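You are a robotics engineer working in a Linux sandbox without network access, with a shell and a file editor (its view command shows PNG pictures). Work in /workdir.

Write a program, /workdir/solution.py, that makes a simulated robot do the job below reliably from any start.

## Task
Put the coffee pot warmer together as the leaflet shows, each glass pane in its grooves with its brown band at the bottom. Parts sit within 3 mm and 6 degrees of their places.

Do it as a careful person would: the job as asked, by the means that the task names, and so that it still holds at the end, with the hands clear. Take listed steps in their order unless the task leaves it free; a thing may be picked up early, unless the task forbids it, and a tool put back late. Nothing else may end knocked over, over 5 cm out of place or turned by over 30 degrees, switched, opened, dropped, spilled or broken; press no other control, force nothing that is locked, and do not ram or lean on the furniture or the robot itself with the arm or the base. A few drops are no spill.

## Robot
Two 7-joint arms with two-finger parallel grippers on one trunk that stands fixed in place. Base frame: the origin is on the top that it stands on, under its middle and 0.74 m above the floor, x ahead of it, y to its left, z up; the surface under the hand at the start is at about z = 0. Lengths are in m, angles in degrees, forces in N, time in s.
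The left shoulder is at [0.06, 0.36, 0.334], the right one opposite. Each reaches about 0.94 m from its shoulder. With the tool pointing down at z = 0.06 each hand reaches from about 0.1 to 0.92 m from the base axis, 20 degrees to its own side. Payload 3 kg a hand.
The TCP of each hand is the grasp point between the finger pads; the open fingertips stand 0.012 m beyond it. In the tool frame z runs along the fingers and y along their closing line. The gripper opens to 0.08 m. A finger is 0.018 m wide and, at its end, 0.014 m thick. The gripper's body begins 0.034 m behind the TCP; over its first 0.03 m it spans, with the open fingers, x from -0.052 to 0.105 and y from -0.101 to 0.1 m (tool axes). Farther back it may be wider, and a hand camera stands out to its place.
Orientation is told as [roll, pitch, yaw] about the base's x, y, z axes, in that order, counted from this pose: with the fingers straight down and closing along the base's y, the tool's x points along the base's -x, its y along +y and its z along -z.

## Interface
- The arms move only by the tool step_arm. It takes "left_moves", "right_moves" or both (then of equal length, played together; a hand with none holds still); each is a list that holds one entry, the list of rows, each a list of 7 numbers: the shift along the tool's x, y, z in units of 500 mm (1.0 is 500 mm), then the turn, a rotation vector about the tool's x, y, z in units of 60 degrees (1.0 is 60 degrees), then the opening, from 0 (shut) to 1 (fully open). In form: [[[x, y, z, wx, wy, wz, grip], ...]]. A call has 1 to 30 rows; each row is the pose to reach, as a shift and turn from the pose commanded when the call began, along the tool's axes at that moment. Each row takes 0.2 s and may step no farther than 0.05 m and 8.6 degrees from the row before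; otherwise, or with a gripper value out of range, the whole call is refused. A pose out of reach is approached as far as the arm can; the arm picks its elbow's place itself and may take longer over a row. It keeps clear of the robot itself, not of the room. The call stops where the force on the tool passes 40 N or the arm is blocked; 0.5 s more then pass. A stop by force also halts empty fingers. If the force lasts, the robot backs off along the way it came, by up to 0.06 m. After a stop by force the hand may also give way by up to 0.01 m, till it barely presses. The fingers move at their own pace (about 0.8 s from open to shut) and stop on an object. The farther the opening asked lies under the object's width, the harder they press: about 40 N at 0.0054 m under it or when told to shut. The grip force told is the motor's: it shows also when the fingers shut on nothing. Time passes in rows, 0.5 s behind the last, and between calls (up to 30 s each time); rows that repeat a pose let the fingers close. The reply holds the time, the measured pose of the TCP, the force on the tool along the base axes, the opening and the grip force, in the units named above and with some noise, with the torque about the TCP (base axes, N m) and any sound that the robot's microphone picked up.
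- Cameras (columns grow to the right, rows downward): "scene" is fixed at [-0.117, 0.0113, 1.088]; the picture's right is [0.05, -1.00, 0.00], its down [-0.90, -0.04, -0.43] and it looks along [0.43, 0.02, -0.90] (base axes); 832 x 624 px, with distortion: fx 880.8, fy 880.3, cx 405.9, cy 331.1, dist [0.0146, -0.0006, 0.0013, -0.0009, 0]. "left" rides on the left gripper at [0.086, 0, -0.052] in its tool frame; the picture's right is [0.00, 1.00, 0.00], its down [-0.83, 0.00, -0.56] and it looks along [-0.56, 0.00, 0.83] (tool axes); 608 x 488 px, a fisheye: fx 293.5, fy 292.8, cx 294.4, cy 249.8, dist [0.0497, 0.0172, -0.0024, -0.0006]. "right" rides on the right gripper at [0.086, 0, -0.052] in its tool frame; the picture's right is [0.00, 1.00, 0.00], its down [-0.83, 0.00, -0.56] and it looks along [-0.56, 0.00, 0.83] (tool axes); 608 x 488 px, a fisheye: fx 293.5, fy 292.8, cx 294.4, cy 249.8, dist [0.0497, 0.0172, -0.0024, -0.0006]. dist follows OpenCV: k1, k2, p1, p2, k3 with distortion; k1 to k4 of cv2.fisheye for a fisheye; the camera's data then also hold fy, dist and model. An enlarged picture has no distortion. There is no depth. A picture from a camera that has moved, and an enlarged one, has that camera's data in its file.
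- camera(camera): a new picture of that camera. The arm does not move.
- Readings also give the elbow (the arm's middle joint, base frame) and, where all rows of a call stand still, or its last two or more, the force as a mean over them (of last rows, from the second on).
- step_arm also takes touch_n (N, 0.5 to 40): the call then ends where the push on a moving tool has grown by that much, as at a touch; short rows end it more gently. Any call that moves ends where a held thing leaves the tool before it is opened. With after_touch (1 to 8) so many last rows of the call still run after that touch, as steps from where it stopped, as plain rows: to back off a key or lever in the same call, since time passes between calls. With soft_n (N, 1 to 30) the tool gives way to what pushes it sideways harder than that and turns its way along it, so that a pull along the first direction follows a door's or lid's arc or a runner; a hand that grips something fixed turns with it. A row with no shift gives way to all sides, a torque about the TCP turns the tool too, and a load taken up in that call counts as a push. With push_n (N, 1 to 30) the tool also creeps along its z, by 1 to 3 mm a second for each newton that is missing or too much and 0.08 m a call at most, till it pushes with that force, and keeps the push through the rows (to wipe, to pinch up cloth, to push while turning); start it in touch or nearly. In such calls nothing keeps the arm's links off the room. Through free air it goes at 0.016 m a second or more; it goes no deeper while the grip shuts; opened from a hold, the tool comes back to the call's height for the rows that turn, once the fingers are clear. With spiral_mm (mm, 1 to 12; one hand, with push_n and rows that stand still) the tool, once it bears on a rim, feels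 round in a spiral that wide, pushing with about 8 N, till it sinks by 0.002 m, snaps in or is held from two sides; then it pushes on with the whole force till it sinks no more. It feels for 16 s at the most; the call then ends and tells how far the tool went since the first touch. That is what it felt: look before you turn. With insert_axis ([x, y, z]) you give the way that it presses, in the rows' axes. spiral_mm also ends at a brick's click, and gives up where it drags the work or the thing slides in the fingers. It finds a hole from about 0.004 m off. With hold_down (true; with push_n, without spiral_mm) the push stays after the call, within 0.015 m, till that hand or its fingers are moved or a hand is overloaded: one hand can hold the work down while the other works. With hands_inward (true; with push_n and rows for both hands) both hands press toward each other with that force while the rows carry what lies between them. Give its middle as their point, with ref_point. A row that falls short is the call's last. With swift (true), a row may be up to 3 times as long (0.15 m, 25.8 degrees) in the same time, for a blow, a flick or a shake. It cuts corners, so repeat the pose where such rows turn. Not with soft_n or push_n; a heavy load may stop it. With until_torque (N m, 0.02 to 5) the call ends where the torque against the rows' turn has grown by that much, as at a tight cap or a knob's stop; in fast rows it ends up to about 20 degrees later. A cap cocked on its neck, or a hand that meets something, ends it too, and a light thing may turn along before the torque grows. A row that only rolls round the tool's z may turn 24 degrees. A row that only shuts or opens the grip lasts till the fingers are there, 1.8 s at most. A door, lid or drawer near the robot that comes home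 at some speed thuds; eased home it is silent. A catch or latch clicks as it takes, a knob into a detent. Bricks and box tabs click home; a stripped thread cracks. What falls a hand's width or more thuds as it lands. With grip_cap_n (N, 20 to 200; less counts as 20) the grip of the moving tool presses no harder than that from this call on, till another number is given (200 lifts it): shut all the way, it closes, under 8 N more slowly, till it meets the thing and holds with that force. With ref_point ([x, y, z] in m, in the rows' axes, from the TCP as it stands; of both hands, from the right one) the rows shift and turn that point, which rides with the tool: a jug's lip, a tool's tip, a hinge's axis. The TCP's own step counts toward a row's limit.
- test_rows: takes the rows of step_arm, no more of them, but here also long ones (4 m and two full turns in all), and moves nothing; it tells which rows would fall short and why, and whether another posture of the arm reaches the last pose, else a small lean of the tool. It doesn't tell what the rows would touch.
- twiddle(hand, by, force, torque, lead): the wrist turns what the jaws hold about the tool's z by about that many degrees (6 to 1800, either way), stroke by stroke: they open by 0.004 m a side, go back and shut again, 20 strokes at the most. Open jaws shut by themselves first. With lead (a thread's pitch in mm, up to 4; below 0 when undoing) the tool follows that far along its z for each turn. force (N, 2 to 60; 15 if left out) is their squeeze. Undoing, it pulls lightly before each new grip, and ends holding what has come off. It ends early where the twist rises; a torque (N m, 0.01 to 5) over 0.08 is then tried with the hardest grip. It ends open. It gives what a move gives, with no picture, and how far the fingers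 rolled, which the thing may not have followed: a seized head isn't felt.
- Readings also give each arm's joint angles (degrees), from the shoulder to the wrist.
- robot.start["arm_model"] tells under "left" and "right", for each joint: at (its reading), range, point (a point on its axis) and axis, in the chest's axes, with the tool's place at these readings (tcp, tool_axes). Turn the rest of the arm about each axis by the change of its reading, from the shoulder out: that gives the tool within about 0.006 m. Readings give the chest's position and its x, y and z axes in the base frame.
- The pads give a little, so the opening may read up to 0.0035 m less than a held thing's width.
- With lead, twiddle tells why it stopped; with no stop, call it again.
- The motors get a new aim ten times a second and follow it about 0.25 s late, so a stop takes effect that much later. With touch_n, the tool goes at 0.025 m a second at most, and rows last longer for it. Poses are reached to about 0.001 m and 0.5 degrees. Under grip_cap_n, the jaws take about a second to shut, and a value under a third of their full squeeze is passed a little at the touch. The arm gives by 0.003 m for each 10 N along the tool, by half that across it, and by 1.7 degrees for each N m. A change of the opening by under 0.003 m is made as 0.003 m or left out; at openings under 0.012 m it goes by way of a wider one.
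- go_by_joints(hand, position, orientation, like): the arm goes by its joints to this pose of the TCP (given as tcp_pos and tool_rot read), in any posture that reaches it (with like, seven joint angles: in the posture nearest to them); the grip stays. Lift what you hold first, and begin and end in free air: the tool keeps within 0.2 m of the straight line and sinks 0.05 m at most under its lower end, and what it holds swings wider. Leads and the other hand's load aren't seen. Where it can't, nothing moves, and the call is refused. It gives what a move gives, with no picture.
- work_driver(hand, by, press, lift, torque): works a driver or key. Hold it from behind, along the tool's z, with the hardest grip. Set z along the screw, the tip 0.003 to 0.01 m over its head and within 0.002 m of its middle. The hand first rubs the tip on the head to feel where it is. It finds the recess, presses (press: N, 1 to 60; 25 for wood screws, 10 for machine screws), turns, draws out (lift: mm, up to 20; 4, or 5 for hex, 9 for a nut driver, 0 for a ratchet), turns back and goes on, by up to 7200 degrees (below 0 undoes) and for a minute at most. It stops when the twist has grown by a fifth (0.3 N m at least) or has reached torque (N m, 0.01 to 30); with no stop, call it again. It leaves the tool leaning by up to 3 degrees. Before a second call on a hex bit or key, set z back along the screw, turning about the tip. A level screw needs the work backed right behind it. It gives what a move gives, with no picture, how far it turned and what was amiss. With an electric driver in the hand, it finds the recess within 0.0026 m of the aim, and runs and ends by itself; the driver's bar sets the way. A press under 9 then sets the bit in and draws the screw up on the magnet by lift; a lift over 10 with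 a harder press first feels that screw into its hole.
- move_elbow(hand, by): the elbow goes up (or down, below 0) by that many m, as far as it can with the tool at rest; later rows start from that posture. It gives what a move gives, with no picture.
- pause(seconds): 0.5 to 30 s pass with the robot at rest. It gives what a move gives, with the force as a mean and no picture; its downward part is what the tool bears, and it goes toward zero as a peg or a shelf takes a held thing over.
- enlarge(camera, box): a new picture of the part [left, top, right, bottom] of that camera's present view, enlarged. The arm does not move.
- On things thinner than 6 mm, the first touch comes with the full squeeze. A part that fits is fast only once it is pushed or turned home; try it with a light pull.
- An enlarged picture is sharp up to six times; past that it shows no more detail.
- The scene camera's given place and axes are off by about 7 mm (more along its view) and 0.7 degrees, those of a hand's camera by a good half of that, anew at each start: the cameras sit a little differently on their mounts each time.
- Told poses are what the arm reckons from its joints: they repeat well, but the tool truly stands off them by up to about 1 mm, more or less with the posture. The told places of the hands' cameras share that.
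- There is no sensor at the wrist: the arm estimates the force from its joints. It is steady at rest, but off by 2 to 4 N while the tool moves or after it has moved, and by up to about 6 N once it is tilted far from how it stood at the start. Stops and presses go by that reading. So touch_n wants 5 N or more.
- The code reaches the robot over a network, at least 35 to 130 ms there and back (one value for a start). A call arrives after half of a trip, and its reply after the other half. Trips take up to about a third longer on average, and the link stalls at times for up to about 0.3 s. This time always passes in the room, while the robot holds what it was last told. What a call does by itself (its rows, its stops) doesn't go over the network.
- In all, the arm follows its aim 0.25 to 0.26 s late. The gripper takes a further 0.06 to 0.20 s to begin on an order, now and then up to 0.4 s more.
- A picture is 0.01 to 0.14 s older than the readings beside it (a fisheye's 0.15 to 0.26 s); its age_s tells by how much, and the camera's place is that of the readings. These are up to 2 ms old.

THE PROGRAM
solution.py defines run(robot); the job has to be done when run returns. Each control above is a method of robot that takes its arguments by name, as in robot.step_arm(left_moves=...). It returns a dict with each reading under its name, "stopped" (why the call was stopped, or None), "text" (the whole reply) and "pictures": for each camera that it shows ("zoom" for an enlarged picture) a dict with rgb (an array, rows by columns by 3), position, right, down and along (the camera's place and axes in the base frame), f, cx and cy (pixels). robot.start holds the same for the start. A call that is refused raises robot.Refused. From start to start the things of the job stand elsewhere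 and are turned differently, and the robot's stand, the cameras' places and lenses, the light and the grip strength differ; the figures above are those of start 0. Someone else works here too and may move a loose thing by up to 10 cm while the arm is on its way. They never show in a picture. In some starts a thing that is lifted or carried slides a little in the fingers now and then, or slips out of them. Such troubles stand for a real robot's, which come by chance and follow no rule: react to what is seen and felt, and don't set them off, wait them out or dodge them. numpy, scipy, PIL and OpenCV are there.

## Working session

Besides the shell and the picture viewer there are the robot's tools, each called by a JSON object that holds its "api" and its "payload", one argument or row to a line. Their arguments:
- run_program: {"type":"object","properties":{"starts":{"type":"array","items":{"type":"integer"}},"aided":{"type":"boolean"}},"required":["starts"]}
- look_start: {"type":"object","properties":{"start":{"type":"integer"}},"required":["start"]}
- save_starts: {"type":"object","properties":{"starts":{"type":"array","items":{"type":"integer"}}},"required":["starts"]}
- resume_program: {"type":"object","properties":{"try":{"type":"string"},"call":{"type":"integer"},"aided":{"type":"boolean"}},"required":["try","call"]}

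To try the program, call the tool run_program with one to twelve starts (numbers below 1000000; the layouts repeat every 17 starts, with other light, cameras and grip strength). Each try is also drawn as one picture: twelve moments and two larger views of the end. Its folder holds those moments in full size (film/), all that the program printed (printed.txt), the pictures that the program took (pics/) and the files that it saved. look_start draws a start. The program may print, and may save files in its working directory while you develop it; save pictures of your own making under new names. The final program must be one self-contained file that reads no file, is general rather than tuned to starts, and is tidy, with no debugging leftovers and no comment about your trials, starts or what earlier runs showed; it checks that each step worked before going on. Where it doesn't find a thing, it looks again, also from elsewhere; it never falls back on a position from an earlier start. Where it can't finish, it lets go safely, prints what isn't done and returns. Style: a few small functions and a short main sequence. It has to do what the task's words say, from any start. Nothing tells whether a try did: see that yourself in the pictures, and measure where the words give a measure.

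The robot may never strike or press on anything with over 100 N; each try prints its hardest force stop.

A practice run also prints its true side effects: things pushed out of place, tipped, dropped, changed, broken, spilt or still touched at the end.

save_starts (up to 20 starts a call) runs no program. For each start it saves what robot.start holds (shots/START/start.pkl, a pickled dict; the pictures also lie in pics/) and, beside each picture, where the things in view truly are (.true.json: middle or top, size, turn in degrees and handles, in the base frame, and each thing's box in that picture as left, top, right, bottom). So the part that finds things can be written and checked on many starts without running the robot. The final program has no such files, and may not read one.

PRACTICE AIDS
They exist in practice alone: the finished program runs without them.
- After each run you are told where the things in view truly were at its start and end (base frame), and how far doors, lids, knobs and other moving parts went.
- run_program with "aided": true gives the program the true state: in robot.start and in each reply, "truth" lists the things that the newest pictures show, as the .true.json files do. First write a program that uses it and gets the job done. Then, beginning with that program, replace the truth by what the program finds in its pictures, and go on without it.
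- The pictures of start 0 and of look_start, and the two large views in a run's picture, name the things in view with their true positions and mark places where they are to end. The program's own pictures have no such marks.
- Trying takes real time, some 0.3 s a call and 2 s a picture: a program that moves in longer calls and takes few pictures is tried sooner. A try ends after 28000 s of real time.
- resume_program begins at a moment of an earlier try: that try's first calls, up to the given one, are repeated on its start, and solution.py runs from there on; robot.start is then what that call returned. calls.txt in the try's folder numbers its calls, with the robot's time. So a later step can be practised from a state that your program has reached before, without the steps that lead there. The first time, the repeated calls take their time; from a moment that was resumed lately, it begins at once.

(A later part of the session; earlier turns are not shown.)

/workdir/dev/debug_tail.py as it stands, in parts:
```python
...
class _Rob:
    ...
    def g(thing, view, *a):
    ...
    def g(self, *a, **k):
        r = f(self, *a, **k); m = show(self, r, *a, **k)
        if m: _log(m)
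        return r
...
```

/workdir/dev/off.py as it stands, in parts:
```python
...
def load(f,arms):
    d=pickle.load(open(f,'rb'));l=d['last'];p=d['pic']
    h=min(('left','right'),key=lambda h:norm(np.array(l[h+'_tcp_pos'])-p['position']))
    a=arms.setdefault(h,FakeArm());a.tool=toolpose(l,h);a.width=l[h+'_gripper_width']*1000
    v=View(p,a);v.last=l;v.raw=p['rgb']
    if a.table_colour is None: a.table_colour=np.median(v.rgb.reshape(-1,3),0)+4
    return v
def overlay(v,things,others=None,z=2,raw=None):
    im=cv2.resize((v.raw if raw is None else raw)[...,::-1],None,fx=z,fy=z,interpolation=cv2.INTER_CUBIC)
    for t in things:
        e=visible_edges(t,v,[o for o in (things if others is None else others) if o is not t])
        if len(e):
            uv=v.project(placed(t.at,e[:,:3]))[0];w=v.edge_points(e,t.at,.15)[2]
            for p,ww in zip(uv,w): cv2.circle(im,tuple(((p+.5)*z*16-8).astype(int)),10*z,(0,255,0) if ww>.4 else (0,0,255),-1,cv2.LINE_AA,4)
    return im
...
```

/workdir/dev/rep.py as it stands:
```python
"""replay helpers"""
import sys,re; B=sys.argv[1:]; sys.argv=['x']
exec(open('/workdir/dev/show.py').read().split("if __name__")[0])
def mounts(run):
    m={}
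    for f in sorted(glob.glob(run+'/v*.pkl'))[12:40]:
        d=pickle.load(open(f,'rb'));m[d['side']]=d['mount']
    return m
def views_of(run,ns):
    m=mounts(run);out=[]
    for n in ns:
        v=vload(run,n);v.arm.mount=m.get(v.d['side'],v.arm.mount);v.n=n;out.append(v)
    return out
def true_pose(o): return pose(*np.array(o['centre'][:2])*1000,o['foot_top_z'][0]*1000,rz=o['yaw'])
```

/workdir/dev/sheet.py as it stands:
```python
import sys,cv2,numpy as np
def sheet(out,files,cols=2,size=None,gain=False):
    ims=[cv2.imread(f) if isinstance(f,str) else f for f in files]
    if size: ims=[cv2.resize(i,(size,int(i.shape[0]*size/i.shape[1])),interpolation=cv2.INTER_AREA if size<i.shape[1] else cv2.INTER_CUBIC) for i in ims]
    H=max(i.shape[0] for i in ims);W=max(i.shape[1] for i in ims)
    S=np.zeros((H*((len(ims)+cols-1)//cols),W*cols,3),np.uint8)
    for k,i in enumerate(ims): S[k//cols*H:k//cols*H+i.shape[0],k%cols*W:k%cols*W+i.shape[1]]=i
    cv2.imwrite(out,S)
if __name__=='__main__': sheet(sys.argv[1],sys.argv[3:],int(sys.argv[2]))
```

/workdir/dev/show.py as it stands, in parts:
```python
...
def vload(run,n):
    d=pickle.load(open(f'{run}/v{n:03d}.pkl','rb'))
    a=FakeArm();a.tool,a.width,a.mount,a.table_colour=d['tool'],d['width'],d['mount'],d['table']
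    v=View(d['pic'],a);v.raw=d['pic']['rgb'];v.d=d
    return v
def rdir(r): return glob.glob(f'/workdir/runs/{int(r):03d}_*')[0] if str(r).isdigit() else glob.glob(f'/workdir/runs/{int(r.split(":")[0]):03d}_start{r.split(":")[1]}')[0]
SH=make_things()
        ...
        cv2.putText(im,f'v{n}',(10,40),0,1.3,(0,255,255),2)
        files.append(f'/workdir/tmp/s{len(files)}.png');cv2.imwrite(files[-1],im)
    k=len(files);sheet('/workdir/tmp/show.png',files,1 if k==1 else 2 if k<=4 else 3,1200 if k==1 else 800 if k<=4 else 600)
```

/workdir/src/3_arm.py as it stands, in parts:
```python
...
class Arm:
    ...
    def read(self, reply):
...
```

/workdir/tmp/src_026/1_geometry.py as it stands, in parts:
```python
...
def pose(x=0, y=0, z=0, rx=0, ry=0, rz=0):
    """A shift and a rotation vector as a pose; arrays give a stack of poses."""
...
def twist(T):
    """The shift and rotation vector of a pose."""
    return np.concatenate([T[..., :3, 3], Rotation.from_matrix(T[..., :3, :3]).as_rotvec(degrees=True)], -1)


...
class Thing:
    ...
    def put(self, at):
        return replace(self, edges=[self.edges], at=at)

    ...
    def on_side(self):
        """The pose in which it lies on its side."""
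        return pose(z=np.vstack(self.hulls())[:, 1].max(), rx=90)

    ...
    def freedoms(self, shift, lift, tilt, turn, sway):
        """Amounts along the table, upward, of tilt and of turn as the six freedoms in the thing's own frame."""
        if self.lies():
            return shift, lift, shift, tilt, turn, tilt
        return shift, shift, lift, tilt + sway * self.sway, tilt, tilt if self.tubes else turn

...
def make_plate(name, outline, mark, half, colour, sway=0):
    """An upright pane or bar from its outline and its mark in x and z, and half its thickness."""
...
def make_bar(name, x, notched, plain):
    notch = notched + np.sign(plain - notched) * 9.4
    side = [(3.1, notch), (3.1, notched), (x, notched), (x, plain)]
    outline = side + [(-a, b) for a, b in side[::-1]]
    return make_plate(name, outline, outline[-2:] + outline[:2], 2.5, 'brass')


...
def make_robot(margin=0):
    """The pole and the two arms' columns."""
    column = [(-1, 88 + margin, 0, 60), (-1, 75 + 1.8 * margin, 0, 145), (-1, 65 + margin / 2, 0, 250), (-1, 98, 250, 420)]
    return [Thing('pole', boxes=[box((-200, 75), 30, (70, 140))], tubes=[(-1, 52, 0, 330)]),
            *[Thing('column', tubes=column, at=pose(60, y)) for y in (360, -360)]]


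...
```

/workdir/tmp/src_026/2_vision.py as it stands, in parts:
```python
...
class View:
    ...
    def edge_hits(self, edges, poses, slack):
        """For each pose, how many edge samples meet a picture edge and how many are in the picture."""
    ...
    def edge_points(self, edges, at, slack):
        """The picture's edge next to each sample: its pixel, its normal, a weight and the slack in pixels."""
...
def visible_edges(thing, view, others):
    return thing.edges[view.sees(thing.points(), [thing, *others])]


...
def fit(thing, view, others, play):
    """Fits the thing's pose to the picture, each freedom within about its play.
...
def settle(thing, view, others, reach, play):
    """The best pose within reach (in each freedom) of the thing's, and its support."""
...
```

View /workdir/tmp/show.png

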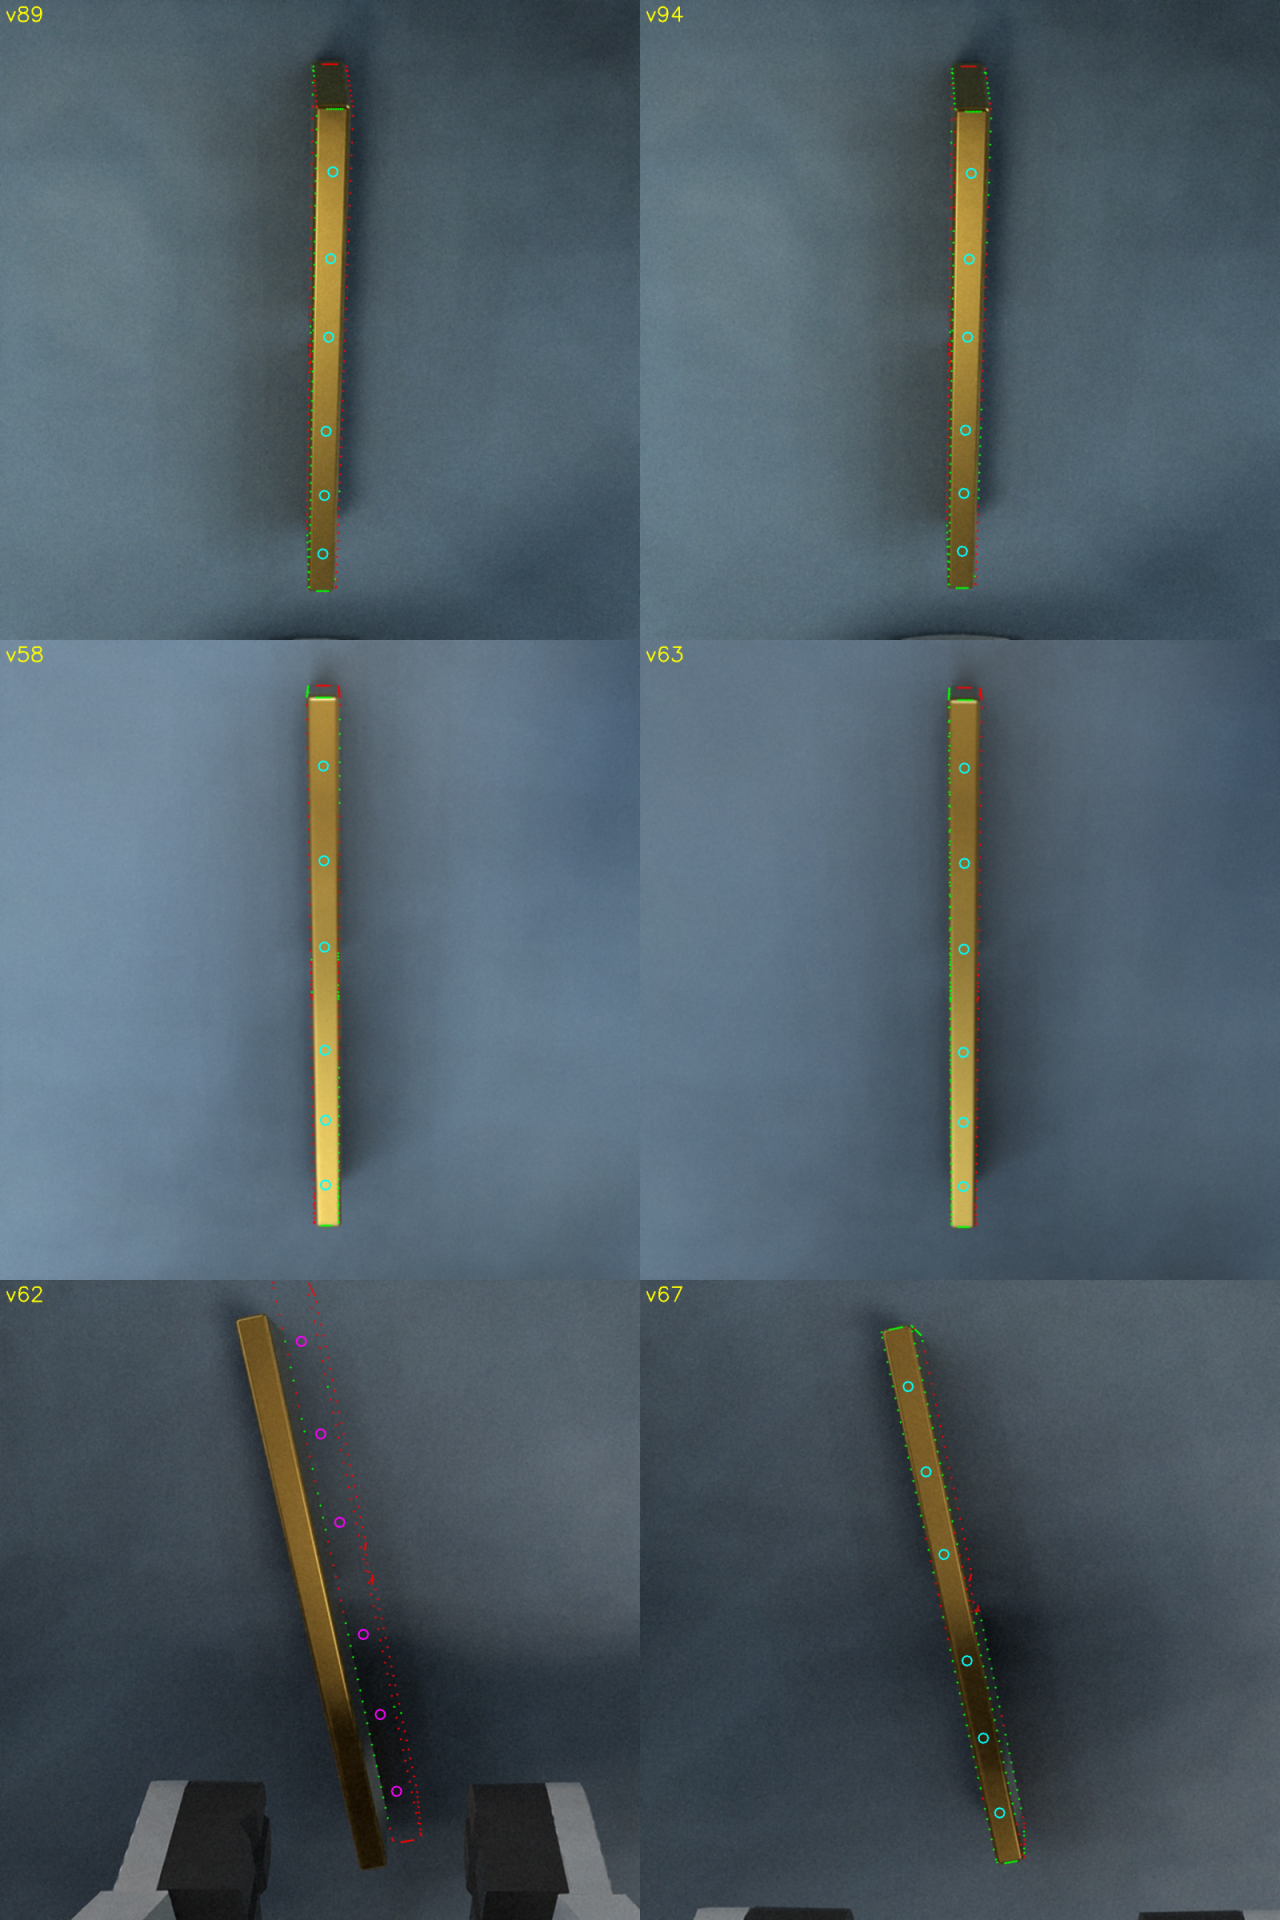

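```bash
cd /workdir && cat dev/off.py; ls runs | sed 's/_.*//' | uniq -c | tr '\n' ' '; du -sh runs; cat > dev/t_track.py <<'E'
"""collect the pre-grasp tracking cases"""
exec(open('/workdir/dev/rep.py').read())
cases=[]
for run in sorted(glob.glob('/workdir/runs/0*')):
    no=int(os.path.basename(run)[:3])
    if no<12 or not os.path.exists(run+'/fits.pkl'): continue
    try: F=pickle.load(open(run+'/fits.pkl','rb'))
    except Exception: continue
    log=open(run+'/log.txt').read()
    for f in F:
        n,name,prior,at,s,others,mount=f[:7]
        if name in SH and name!='base' and prior[2,3]<9.5 and f' v{n} settle {name}' in log and not any(g[0]==n and g[1]!=name for g in F):
            cases.append((run,)+f[:7])
pickle.dump(cases,open('/workdir/tmp/track_cases.pkl','wb'))
import collections
by=collections.defaultdict(list)
for c in cases: by[c[2].rstrip(' 12')].append(c[5])
for k,v in by.items(): print(k,len(v),np.percentile(v,[0,1,3,10,25,50,90]).round(2))
for c in cases:
    if c[5]<.5: print(os.path.basename(c[0]),c[1],c[2],round(c[5],2),twist(inv(c[3])@c[4]).round(1))
E
export OMP_NUM_THREADS=1; python dev/t_track.py
```

```text
"""offline helpers: load src modules + saved pictures"""
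import pickle,glob,sys,time,os
sys.path.insert(0,'/workdir/dev')
for f in sorted(glob.glob('/workdir/src/[0-9]_*.py')): exec(compile(open(f).read(),f,'exec'))
from sheet import sheet
np.set_printoptions(suppress=True,linewidth=200,precision=2)
class FakeArm:
    def __init__(s): s.mount=pose();s.table_colour=None
def toolpose(l,h):
    T=pose(*np.array(l[h+'_tcp_pos'])*1000);T[:3,:3]=Rotation.from_euler('xyz',l[h+'_tool_rot'],degrees=True).as_matrix()@np.diag([-1.,1,-1]);return T
def load(f,arms):
    d=pickle.load(open(f,'rb'));l=d['last'];p=d['pic']
    h=min(('left','right'),key=lambda h:norm(np.array(l[h+'_tcp_pos'])-p['position']))
    a=arms.setdefault(h,FakeArm());a.tool=toolpose(l,h);a.width=l[h+'_gripper_width']*1000
    v=View(p,a);v.last=l;v.raw=p['rgb']
    if a.table_colour is None: a.table_colour=np.median(v.rgb.reshape(-1,3),0)+4
    return v
def overlay(v,things,others=None,z=2,raw=None):
    im=cv2.resize((v.raw if raw is None else raw)[...,::-1],None,fx=z,fy=z,interpolation=cv2.INTER_CUBIC)
    for t in things:
        e=visible_edges(t,v,[o for o in (things if others is None else others) if o is not t])
        if len(e):
            uv=v.project(placed(t.at,e[:,:3]))[0];w=v.edge_points(e,t.at,.15)[2]
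            for p,ww in zip(uv,w): cv2.circle(im,tuple(((p+.5)*z*16-8).astype(int)),10*z,(0,255,0) if ww>.4 else (0,0,255),-1,cv2.LINE_AA,4)
    return im
KEY={'pane stand':'pane stand','base':'warmer base','frame':'crown','leaflet':'leaflet','bar stand':'bar stand','long pane':'orange','short pane':'green','cup':'candle cup','tealight':'tealight','long bar':'long brass','short bar':'short brass','chimney':'chimney'}
def truth_err(t,truth):
    key=KEY[t.name.rstrip(' 12')];c=[o for o in truth if key in o['name']]
    if not c: return None
    o=min(c,key=lambda o:norm(np.array(o['centre'][:2])*1000-t.at[:2,3]))
    yaw=np.degrees(np.arctan2(t.at[1,0],t.at[0,0]))
    return np.r_[t.at[:2,3]-np.array(o['centre'][:2])*1000,t.at[2,3]-o['foot_top_z'][0]*1000,0 if t.tubes else (yaw-o['yaw']+45)%90-45]
def sdir(s): return f'/workdir/runs/00{4 if s<9 else 5}_start{17+s}'
def all_truth(s):
    out={}
    for f in glob.glob(sdir(s)+'/survey*.pkl'):
        for o in pickle.load(open(f,'rb'))['last']['truth']: out[o['name'],tuple(o['centre'])]=o
    for o in pickle.load(open(sdir(s)+'/truth0.pkl','rb')): out[o['name'],tuple(o['centre'])]=o
    return list(out.values())
      1 002       1 003       9 004       8 005       1 006       1 007       1 008       1 009       1 010       2 011       1 012       8 013       1 014      12 015      12 016       8 017      12 018       2 019       1 020       1 021       1 022       1 023       1 024       1 025       1 026      12 027       1 028       1 029      12 030 11G	runs
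cup 179 [0.04 0.07 0.68 0.75 0.78 0.81 0.86]
tealight 236 [0.05 0.13 0.58 0.61 0.64 0.68 0.74]
chimney 164 [0.05 0.2  0.39 0.52 0.66 0.7  0.76]
long pane 282 [0.24 0.3  0.52 0.68 0.76 0.81 0.89]
short pane 258 [0.24 0.3  0.5  0.62 0.68 0.74 0.82]
frame 126 [0.15 0.81 0.83 0.84 0.87 0.89 0.91]
long bar 137 [0.49 0.52 0.54 0.59 0.64 0.69 0.79]
short bar 143 [0.22 0.34 0.35 0.48 0.56 0.67 0.8 ]
013_start1 14 chimney 0.39 [-0.9  0.  -0.4 -0.   0.   0. ]
013_start1 20 chimney 0.39 [-0.7 -0.3 -0.7  0.  -0.   0. ]
013_start1 44 chimney 0.48 [ 0.2  0.3 -0.6  0.2 -0.2  0. ]
013_start4 24 chimney 0.47 [ 0.  -0.2 -0.5  0.2 -0.   0. ]
013_start4 99 short pane 2 0.3 [ 3.2 -0.1 -0.5 -0.  -0.  -3.4]
013_start4 104 short pane 2 0.33 [-2.7 -0.1 -0.4 -0.  -0.  -3.5]
013_start5 29 chimney 0.48 [-0.2 -0.2 -0.3  0.2 -0.3 -0. ]
013_start6 26 chimney 0.5 [ 0.3  0.2 -0.4 -0.  -0.3 -0. ]
015_start35 52 chimney 0.44 [ 0.7 -0.2  0.7 -0.1  0.   0. ]
015_start36 53 tealight 0.05 [ 0.2 -0.  -0.1  0.  -0.   0. ]
015_start43 16 short bar 0.48 [-2.7  0.5 -0.8 -0.1  0.   0.4]
015_start43 124 short pane 1 0.29 [3.5 1.6 0.2 0.1 0.  4.6]
015_start44 18 cup 0.14 [ 1.2 -6.4 -0.2 -0.  -0.   0. ]
015_start44 88 short bar 0.39 [ 1.3  0.9 -1.3  0.  -0.   0. ]
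015_start44 93 short bar 0.45 [-1.1 -0.8 -2.2  0.1  0.  -0.8]
015_start44 94 short bar 0.48 [ 0.   0.3  1.  -0.  -0.  -0. ]
015_start48 38 chimney 0.4 [ 1.7 -7.8  1.3 -0.   0.  -0. ]
015_start48 43 chimney 0.39 [ 0.1 -8.6  1.2 -0.   0.  -0. ]
015_start48 48 chimney 0.4 [ 1.2 -7.9  1.1 -0.   0.  -0. ]
016_start51 49 frame 0.15 [ 7.7 -2.3 -0.5  0.   0.  -0.3]
016_start52 53 short pane 1 0.34 [ 1.5  2.5 -1.3 -0.  -0.   0.3]
016_start52 58 short pane 1 0.34 [-4.   1.4  0.2 -0.1 -0.1 -1.2]
016_start53 70 short pane 2 0.47 [-1.3 -0.5 -0.2  0.2 -0.1  1. ]
016_start54 14 cup 0.07 [  3.7 -10.4   0.4  -0.    0.   -0. ]
016_start57 33 long pane 2 0.29 [-3.2 -1.3  0.5  0.  -0.  -2.4]
016_start57 39 long pane 2 0.3 [ 0.2 -3.2 -0.   0.1 -0.  -2.8]
016_start57 44 long pane 2 0.35 [ 7.2 -1.9 -0.3  0.1 -0.2 -3.2]
016_start57 49 long pane 2 0.31 [ 4.2  4.1 -0.2 -0.1 -0.  -3.3]
016_start59 16 long bar 0.49 [-0.7 -0.   0.3 -0.1 -0.1  0.1]
016_start60 64 short bar 0.33 [-4.1  0.4 -2.6  0.   0.   0.4]
016_start60 70 short bar 0.48 [-2.9 -0.2 -1.8  0.  -0.  -0.1]
016_start61 14 tealight 0.25 [-8.9  3.8 -0.3 -0.  -0.   0. ]
016_start61 68 short bar 0.48 [-1.1 -1.4 -0.5 -0.   0.  -0.9]
016_start61 69 short bar 0.46 [ 0.4 -0.1  0.5 -0.   0.   0. ]
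017_start66 14 cup 0.07 [-4.1 -3.7  0.6 -0.  -0.  -0. ]
017_start67 77 short bar 0.48 [10.1 -3.6  0.3 -0.2  0.  -1. ]
017_start67 78 short bar 0.47 [ 1.5  0.3  1.   0.   0.  -0. ]
017_start67 83 short bar 0.5 [-4.8  1.1  1.1  0.  -0.  -0.1]
017_start67 84 short bar 0.41 [ 0.2  0.   0.3  0.  -0.   0.2]
017_start71 54 chimney 0.18 [-1.  -4.6 -0.1 -0.  -0.   0. ]
017_start71 59 chimney 0.21 [-3.8 -3.3 -0.3 -0.   0.   0. ]
017_start71 64 chimney 0.22 [-5.1 -8.6 -0.1 -0.   0.  -0. ]
017_start74 53 short pane 2 0.24 [ 9.2  7.7  0.1 -4.7 -0.1 -0.5]
018_start78 14 tealight 0.19 [ 6.4  0.7  0.3  0.  -0.  -0. ]
018_start80 33 long pane 2 0.31 [ 5.3 -0.7 -0.   4.1  0.2 -4.5]
018_start81 24 chimney 0.05 [11.3 10.4  0.2 -0.  -0.  -0. ]
018_start82 18 cup 0.04 [ 0.  -0.3 -0.1  0.   0.   0. ]
018_start86 62 short bar 0.47 [ 1.1 -1.1 -0.8  0.   0.1 -0.5]
018_start89 13 short bar 0.45 [ 0.3  0.6 -1.2  0.1  0.  -0.8]
027_start95 13 tealight 0.11 [-6.4  1.3 -0.1 -0.   0.  -0. ]
027_start99 13 tealight 0.15 [-3.  10.3  0.2 -0.  -0.  -0. ]
030_start102 58 short bar 0.34 [ 3.   0.1 -0.9 -0.   0.  -0.4]
030_start103 18 cup 0.05 [ 8.9 -9.3  0.6  0.   0.  -0. ]
030_start104 58 short bar 0.5 [-0.6 -0.7 -0.4 -0.2  0.  -0.1]
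030_start106 43 long pane 1 0.24 [-3.7 -0.   5.9 -0.   0.1  0. ]
030_start106 53 long pane 1 0.34 [-2.3 -2.6 -0.2 -0.5  0.1  2.7]
030_start109 33 long pane 1 0.5 [ 2.1 -0.4 -0.8 -0.2  0.1  0.3]
030_start109 89 short bar 0.36 [-0.7 -1.3 -1.1  0.1  0.  -0.1]
030_start109 94 short bar 0.37 [-1.  -1.2 -1.3  0.1  0.   0.1]
030_start109 99 short bar 0.35 [-0.8 -1.6 -1.2 -0.1 -0.   0.2]
030_start109 104 short bar 0.34 [-0.9 -1.4 -1.1  0.1  0.  -0.1]
030_start112 62 short bar 0.22 [-6.   3.7  0.2 -0.  -0.  -1.4]
030_start113 19 tealight 0.11 [ 8.2 -2.8 -0.5  0.   0.   0. ]
030_start113 61 short pane 1 0.28 [-4.3 -0.5  5.1  0.  -0.4  0. ]
```

```bash
cd /workdir && cat > dev/t_track2.py <<'E'
exec(open('/workdir/dev/rep.py').read())
cases=[c for c in pickle.load(open('/workdir/tmp/track_cases.pkl','rb')) if 'bar' in c[2] and c[3][2,2]>.9]
def bar(name,half,dz):
    x,notched,plain=(67.3,17.8+dz,.2) if 'long' in name else (47.3,.2,17.8+dz)
    notch = notched + np.sign(plain - notched) * 9.4
    side = [(3.1, notch), (3.1, notched), (x, notched), (x, plain)]
    outline = side + [(-a, b) for a, b in side[::-1]]
    return make_plate(name, outline, outline[-2:] + outline[:2], half, 'brass')
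V=[(2.5,0),(2.35,0),(2.2,0),(2.05,0)]
res={}
for run,n,name,prior,at,s,others,mount in cases[::2]+[c for c in cases if c[5]<.5]:
    v=vload(run,n);v.arm.mount=mount;oth=[SH[k].put(a) for k,a in others if k in SH]
    for h in V:
        t=bar(name,*h).put(prior)
        a,sup=settle(t,v,oth,t.freedoms(6,0,0,3,1),t.freedoms(3,.7,.1,3,.3))
        res.setdefault((name,h),[]).append((sup,a[2,3]-prior[2,3],a[2,3]))
for k,r in res.items():
    r=np.array(r);print(k,np.percentile(r[:,0],[0,3,10,25,50,90]).round(2),'dz',np.percentile(r[:,1],[5,50,95]).round(2))
E
export OMP_NUM_THREADS=1; time python dev/t_track2.py
```

```text
('long bar', (2.5, 0)) [0.49 0.53 0.58 0.63 0.67 0.79] dz [-0.85 -0.14  0.6 ]
('long bar', (2.35, 0)) [0.52 0.59 0.64 0.68 0.73 0.81] dz [-0.73 -0.08  0.77]
('long bar', (2.2, 0)) [0.51 0.59 0.64 0.68 0.73 0.79] dz [-0.68  0.05  0.76]
('long bar', (2.05, 0)) [0.48 0.54 0.58 0.6  0.67 0.78] dz [-0.68  0.16  0.82]
('short bar', (2.5, 0)) [0.22 0.34 0.36 0.48 0.57 0.77] dz [-1.32 -0.19  0.96]
('short bar', (2.35, 0)) [0.22 0.37 0.47 0.55 0.63 0.78] dz [-1.18  0.02  0.99]
('short bar', (2.2, 0)) [0.22 0.36 0.48 0.54 0.64 0.77] dz [-0.97 -0.06  0.98]
('short bar', (2.05, 0)) [0.24 0.38 0.47 0.53 0.6  0.77] dz [-0.77  0.14  1.1 ]
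real	0m58.041s
user	0m57.475s
sys	0m0.816s
```

```bash
cd /workdir && cat > dev/t_track3.py <<'E'
exec(open('/workdir/dev/rep.py').read())
exec(open('/workdir/dev/t_track2.py').read().split('V=[')[0].split('\n',1)[1])
files=[]
for run,n,name,prior,at,s,others,mount in [c for c in cases if c[5]<.5]:
    v=vload(run,n);v.arm.mount=mount;oth=[SH[k].put(a) for k,a in others if k in SH];out=[]
    for h in ((2.5,0),(2.3,0)):
        t=bar(name,*h).put(prior)
        a,sup=settle(t,v,oth,t.freedoms(6,0,0,3,1),t.freedoms(3,.7,.1,3,.3))
        e=visible_edges(t.put(a),v,oth)
        out.append((round(sup,2),[round(v.edge_points(e,a,sl)[2].sum()/(len(e)+10),2) for sl in (.3,.5)]))
    print(os.path.basename(run),n,name,out)
    if sup<.47:
        files.append(f'/workdir/tmp/s{len(files)}.png');cv2.imwrite(files[-1],overlay(v,[t.put(a)],oth))
sheet('/workdir/tmp/show.png',files,3,600)
E
export OMP_NUM_THREADS=1; time python dev/t_track3.py
```

```text
015_start43 16 short bar [(np.float64(0.52), [np.float64(0.75), np.float64(0.84)]), (np.float64(0.68), [np.float64(0.82), np.float64(0.87)])]
015_start44 88 short bar [(np.float64(0.49), [np.float64(0.59), np.float64(0.69)]), (np.float64(0.53), [np.float64(0.64), np.float64(0.73)])]
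015_start44 93 short bar [(np.float64(0.43), [np.float64(0.54), np.float64(0.66)]), (np.float64(0.43), [np.float64(0.59), np.float64(0.74)])]
015_start44 94 short bar [(np.float64(0.47), [np.float64(0.6), np.float64(0.69)]), (np.float64(0.58), [np.float64(0.68), np.float64(0.74)])]
016_start59 16 long bar [(np.float64(0.49), [np.float64(0.58), np.float64(0.73)]), (np.float64(0.54), [np.float64(0.68), np.float64(0.79)])]
016_start60 64 short bar [(np.float64(0.33), [np.float64(0.47), np.float64(0.56)]), (np.float64(0.48), [np.float64(0.58), np.float64(0.64)])]
016_start60 70 short bar [(np.float64(0.48), [np.float64(0.65), np.float64(0.72)]), (np.float64(0.69), [np.float64(0.77), np.float64(0.8)])]
016_start61 68 short bar [(np.float64(0.48), [np.float64(0.58), np.float64(0.67)]), (np.float64(0.52), [np.float64(0.63), np.float64(0.71)])]
016_start61 69 short bar [(np.float64(0.46), [np.float64(0.59), np.float64(0.68)]), (np.float64(0.56), [np.float64(0.66), np.float64(0.73)])]
017_start67 77 short bar [(np.float64(0.48), [np.float64(0.52), np.float64(0.56)]), (np.float64(0.37), [np.float64(0.49), np.float64(0.54)])]
017_start67 78 short bar [(np.float64(0.47), [np.float64(0.54), np.float64(0.57)]), (np.float64(0.45), [np.float64(0.51), np.float64(0.55)])]
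017_start67 83 short bar [(np.float64(0.5), [np.float64(0.55), np.float64(0.58)]), (np.float64(0.36), [np.float64(0.45), np.float64(0.53)])]
017_start67 84 short bar [(np.float64(0.41), [np.float64(0.51), np.float64(0.56)]), (np.float64(0.45), [np.float64(0.52), np.float64(0.55)])]
018_start86 62 short bar [(np.float64(0.47), [np.float64(0.65), np.float64(0.77)]), (np.float64(0.71), [np.float64(0.81), np.float64(0.86)])]
018_start89 13 short bar [(np.float64(0.45), [np.float64(0.59), np.float64(0.72)]), (np.float64(0.53), [np.float64(0.67), np.float64(0.79)])]
030_start102 58 short bar [(np.float64(0.34), [np.float64(0.54), np.float64(0.71)]), (np.float64(0.66), [np.float64(0.77), np.float64(0.84)])]
030_start104 58 short bar [(np.float64(0.5), [np.float64(0.62), np.float64(0.72)]), (np.float64(0.58), [np.float64(0.69), np.float64(0.77)])]
030_start109 89 short bar [(np.float64(0.36), [np.float64(0.52), np.float64(0.68)]), (np.float64(0.53), [np.float64(0.64), np.float64(0.76)])]
030_start109 94 short bar [(np.float64(0.37), [np.float64(0.55), np.float64(0.69)]), (np.float64(0.54), [np.float64(0.66), np.float64(0.78)])]
030_start109 99 short bar [(np.float64(0.35), [np.float64(0.53), np.float64(0.71)]), (np.float64(0.55), [np.float64(0.69), np.float64(0.8)])]
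030_start109 104 short bar [(np.float64(0.34), [np.float64(0.54), np.float64(0.69)]), (np.float64(0.53), [np.float64(0.66), np.float64(0.77)])]
030_start112 62 short bar [(np.float64(0.22), [np.float64(0.27), np.float64(0.32)]), (np.float64(0.18), [np.float64(0.25), np.float64(0.32)])]
real	0m6.549s
user	0m6.406s
sys	0m0.240s
```

View /workdir/tmp/show.png

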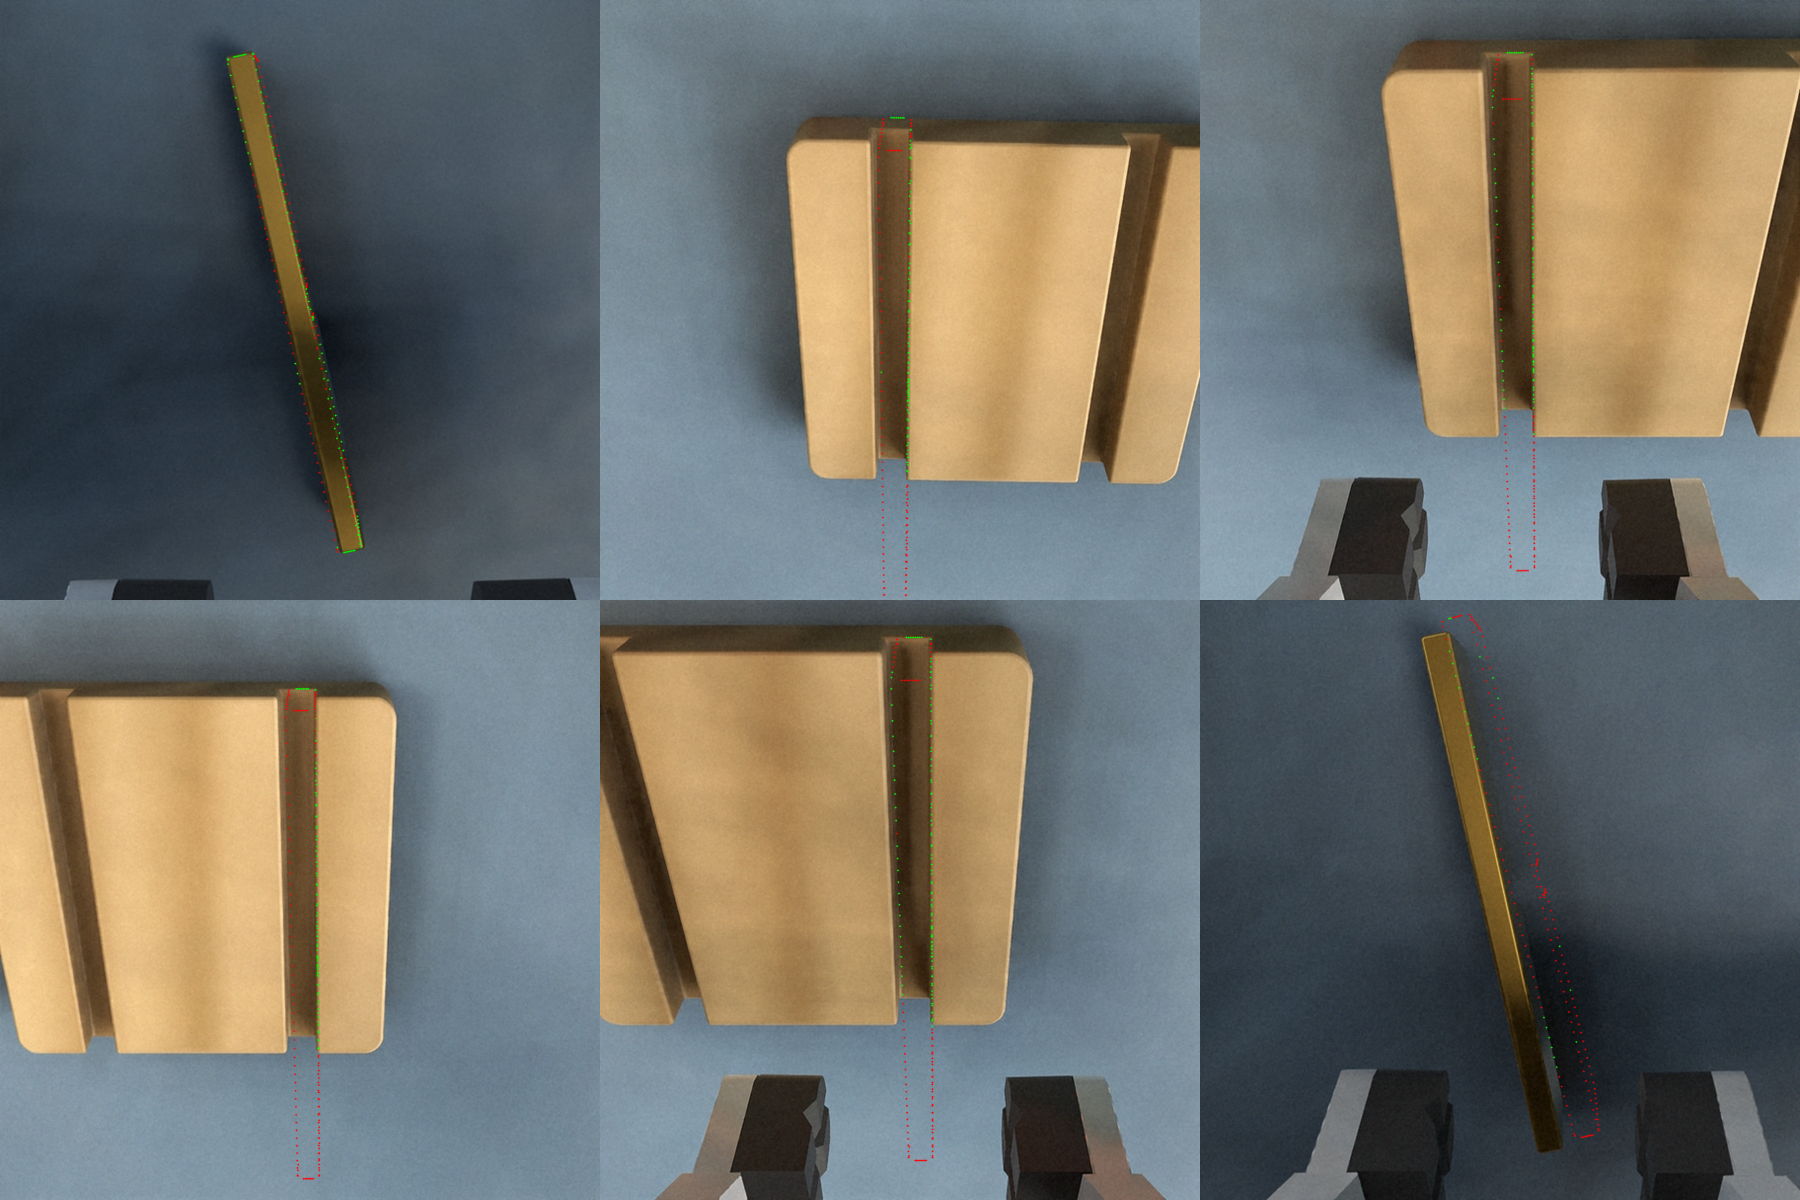

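```bash
cd /workdir && sed -i "s/outline\[-2:\] + outline\[:2\], 2.5, 'brass')/outline[-2:] + outline[:2], 2.3, 'brass')/" src/1_geometry.py && grep -n "'brass')" src/1_geometry.py && cat > dev/t_track4.py <<'E'
exec(open('/workdir/dev/rep.py').read())
cases=pickle.load(open('/workdir/tmp/track_cases.pkl','rb'))
c=[c for c in cases if c[0].endswith('start112') and c[1]==62][0]
d=[c for c in cases if c[0].endswith('start112') and c[1]==68][0]
run,n,name,prior,at,s,others,mount=c
print(twist(prior),twist(d[4]),twist(inv(prior)@d[4]@pose(rz=180)))
v=vload(run,n);v.arm.mount=mount;oth=[SH[k].put(a) for k,a in others if k in SH]
t=SH[name].put(prior);true=d[4]@pose(rz=180)
print(fit(t.put(true),v,oth,(3,3,.7,.1,.1,3))[1], twist(inv(prior)@fit(t.put(true),v,oth,(3,3,.7,.1,.1,3))[0]))
e=visible_edges(t,v,oth);print(len(e))
for T in (true,at): print(v.edge_hits(e,T[None],2))
E
export OMP_NUM_THREADS=1; python dev/t_track4.py; sed -n 205,222p runs/030_start112/log.txt | cut -c1-160
```

```text
224:    return make_plate(name, outline, outline[-2:] + outline[:2], 2.3, 'brass')
[ 155.03 -228.52   -0.05    0.04    0.1   124.07] [ 158.83 -228.13   -0.32   -0.03    0.09  -57.16] [-1.8  -3.36 -0.26 -0.02 -0.07 -1.22]
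0.633691837995524 [-1.92 -3.25 -0.39  0.14 -0.06 -1.19]
192
[[190.79]
 [192.  ]]
[[173.13]
 [179.  ]]
[620s c368] grip left 28 -> 27.9 F0.0 at[315.7 -31.1 104.8]
[622s c370] elbow [ 36.7   4.4  19.9 144.4  -4.2  30.9 -30.1]
[626s c373]   v61 settle frame 0.85 d[-0.03 -0.02 -0.03 -0.02 -0.01 -0.03] 
[626s c373]   v61 settle long bar 0.87 d[ 0.06  0.39  0.55  1.16  0.12 -0.15] 
[626s c373] FITTED long bar [-0.25  0.18  0.    0.    0.   -0.13]
[645s c377]   v62 settle short bar 0.22 d[-5.97  3.68  0.15 -0.04 -0.   -1.36] 
[645s c377] TROUBLE the short bar is no longer where it was
[656s c382] grip left 80 -> 79.7 F0.0 at[354.8 389.9 350.2]
[677s c392] grip right 80 -> 79.8 F0.0 at[353.7 130.1 349.7]
[692s c404]   search base 0.68 at[317.15 -29.24  -0.49 -89.39] 
[692s c404]   search leaflet 0.75 at[ 625.86 -154.47    0.    -85.86] 
[692s c404]   search bar stand 0.72 at[ 275.73 -218.54    0.11 -179.35] 
[692s c404]   search short bar 0.70 at[ 155.26 -228.34   -0.05  -55.87] 
[692s c404]   search short bar 0.69 at[ 14.6  289.66   2.49  -8.25] 
[744s c412]   v67 settle short bar 0.54 d[ 1.79  2.87 -0.56  0.02  0.03 -1.3 ] 
[748s c415]   v68 settle short bar 0.50 d[ 0.04  0.2   0.3  -0.    0.04  0.01] 
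[751s c417]     move True z23.3 off[ 0.22 -0.08  0.27] goal F[0.1, -1.2, 0.0] w28.6
[753s c419] grip left 0 -> 4.2 F37.2 at[ 144.9 -206.    23.7]
```

```bash
cd /workdir && cat > dev/t_x.py <<'E'
exec(open('/workdir/dev/rep.py').read())
run=rdir('30:112');vs=views_of(run,[63,64,65,66])
t=SH['short bar'].put(pose(14.6,289.66,0,rz=-8.25*np.pi/2/np.sin(np.pi/4)/2)@SH['short bar'].on_side())
files=[]
for v in vs:
    files.append(f'/workdir/tmp/s{len(files)}.png');cv2.imwrite(files[-1],overlay(v,[t],make_robot()))
sheet('/workdir/tmp/show.png',files,2,800)
E
export OMP_NUM_THREADS=1; python dev/t_x.py; grep -h "search" runs/02[7-9]*/log.txt runs/030*/log.txt | grep -E "bar|chimney" | awk '{ s=$0; gsub(/\[|\]/," ",s); n=split(s,a," "); if (a[n-1]>1.3 && a[n-1]<4 || a[n-1]>20) print $0}' | grep -v stand | sort -k6,6 | awk '{print}' | sort -t' ' -k8 | head -40
```

```text
[109s c59]   search short bar 0.44 at[ 185.11 -383.97    2.52   77.85] 
[108s c59]   search short bar 0.46 at[200.56  48.83   2.49 -79.55] 
[858s c269]   search short bar 0.47 at[ 167.24 -223.85    2.51  -44.79] 
[303s c59]   search short bar 0.48 at[ 164.6  -222.31    2.54  -44.25] 
[216s c95]   search short bar 0.49 at[  46.89 -193.84    2.47 -109.63] 
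[104s c59]   search short bar 0.49 at[ 224.16 -216.71    2.45  -77.38] 
[422s c179]   search short bar 0.51 at[  44.82 -195.11    2.53 -109.71] 
[108s c59]   search long bar 0.51 at[ 68.84 519.6    2.47 127.15] 
[280s c59]   search short bar 0.52 at[  46.13 -193.72    2.51 -109.46] 
[1094s c353]   search short bar 0.52 at[ 141.14 -232.29    2.49   92.74] 
[110s c59]   search short bar 0.53 at[  44.63 -195.05    2.52 -109.72] 
[109s c59]   search long bar 0.55 at[ 111.03 -185.08    2.42 -107.84] 
[657s c295]   search long bar 0.55 at[ 111.09 -185.2     2.41 -107.83] 
[662s c198]   search short bar 0.55 at[ 140.91 -231.93    2.5    92.73] 
[109s c59]   search short bar 0.56 at[ 45.43 284.14   2.48  -7.54] 
[441s c227]   search long bar 0.57 at[ 110.73 -185.12    2.43 -107.83] 
[692s c404]   search short bar 0.69 at[ 14.6  289.66   2.49  -8.25] 
```

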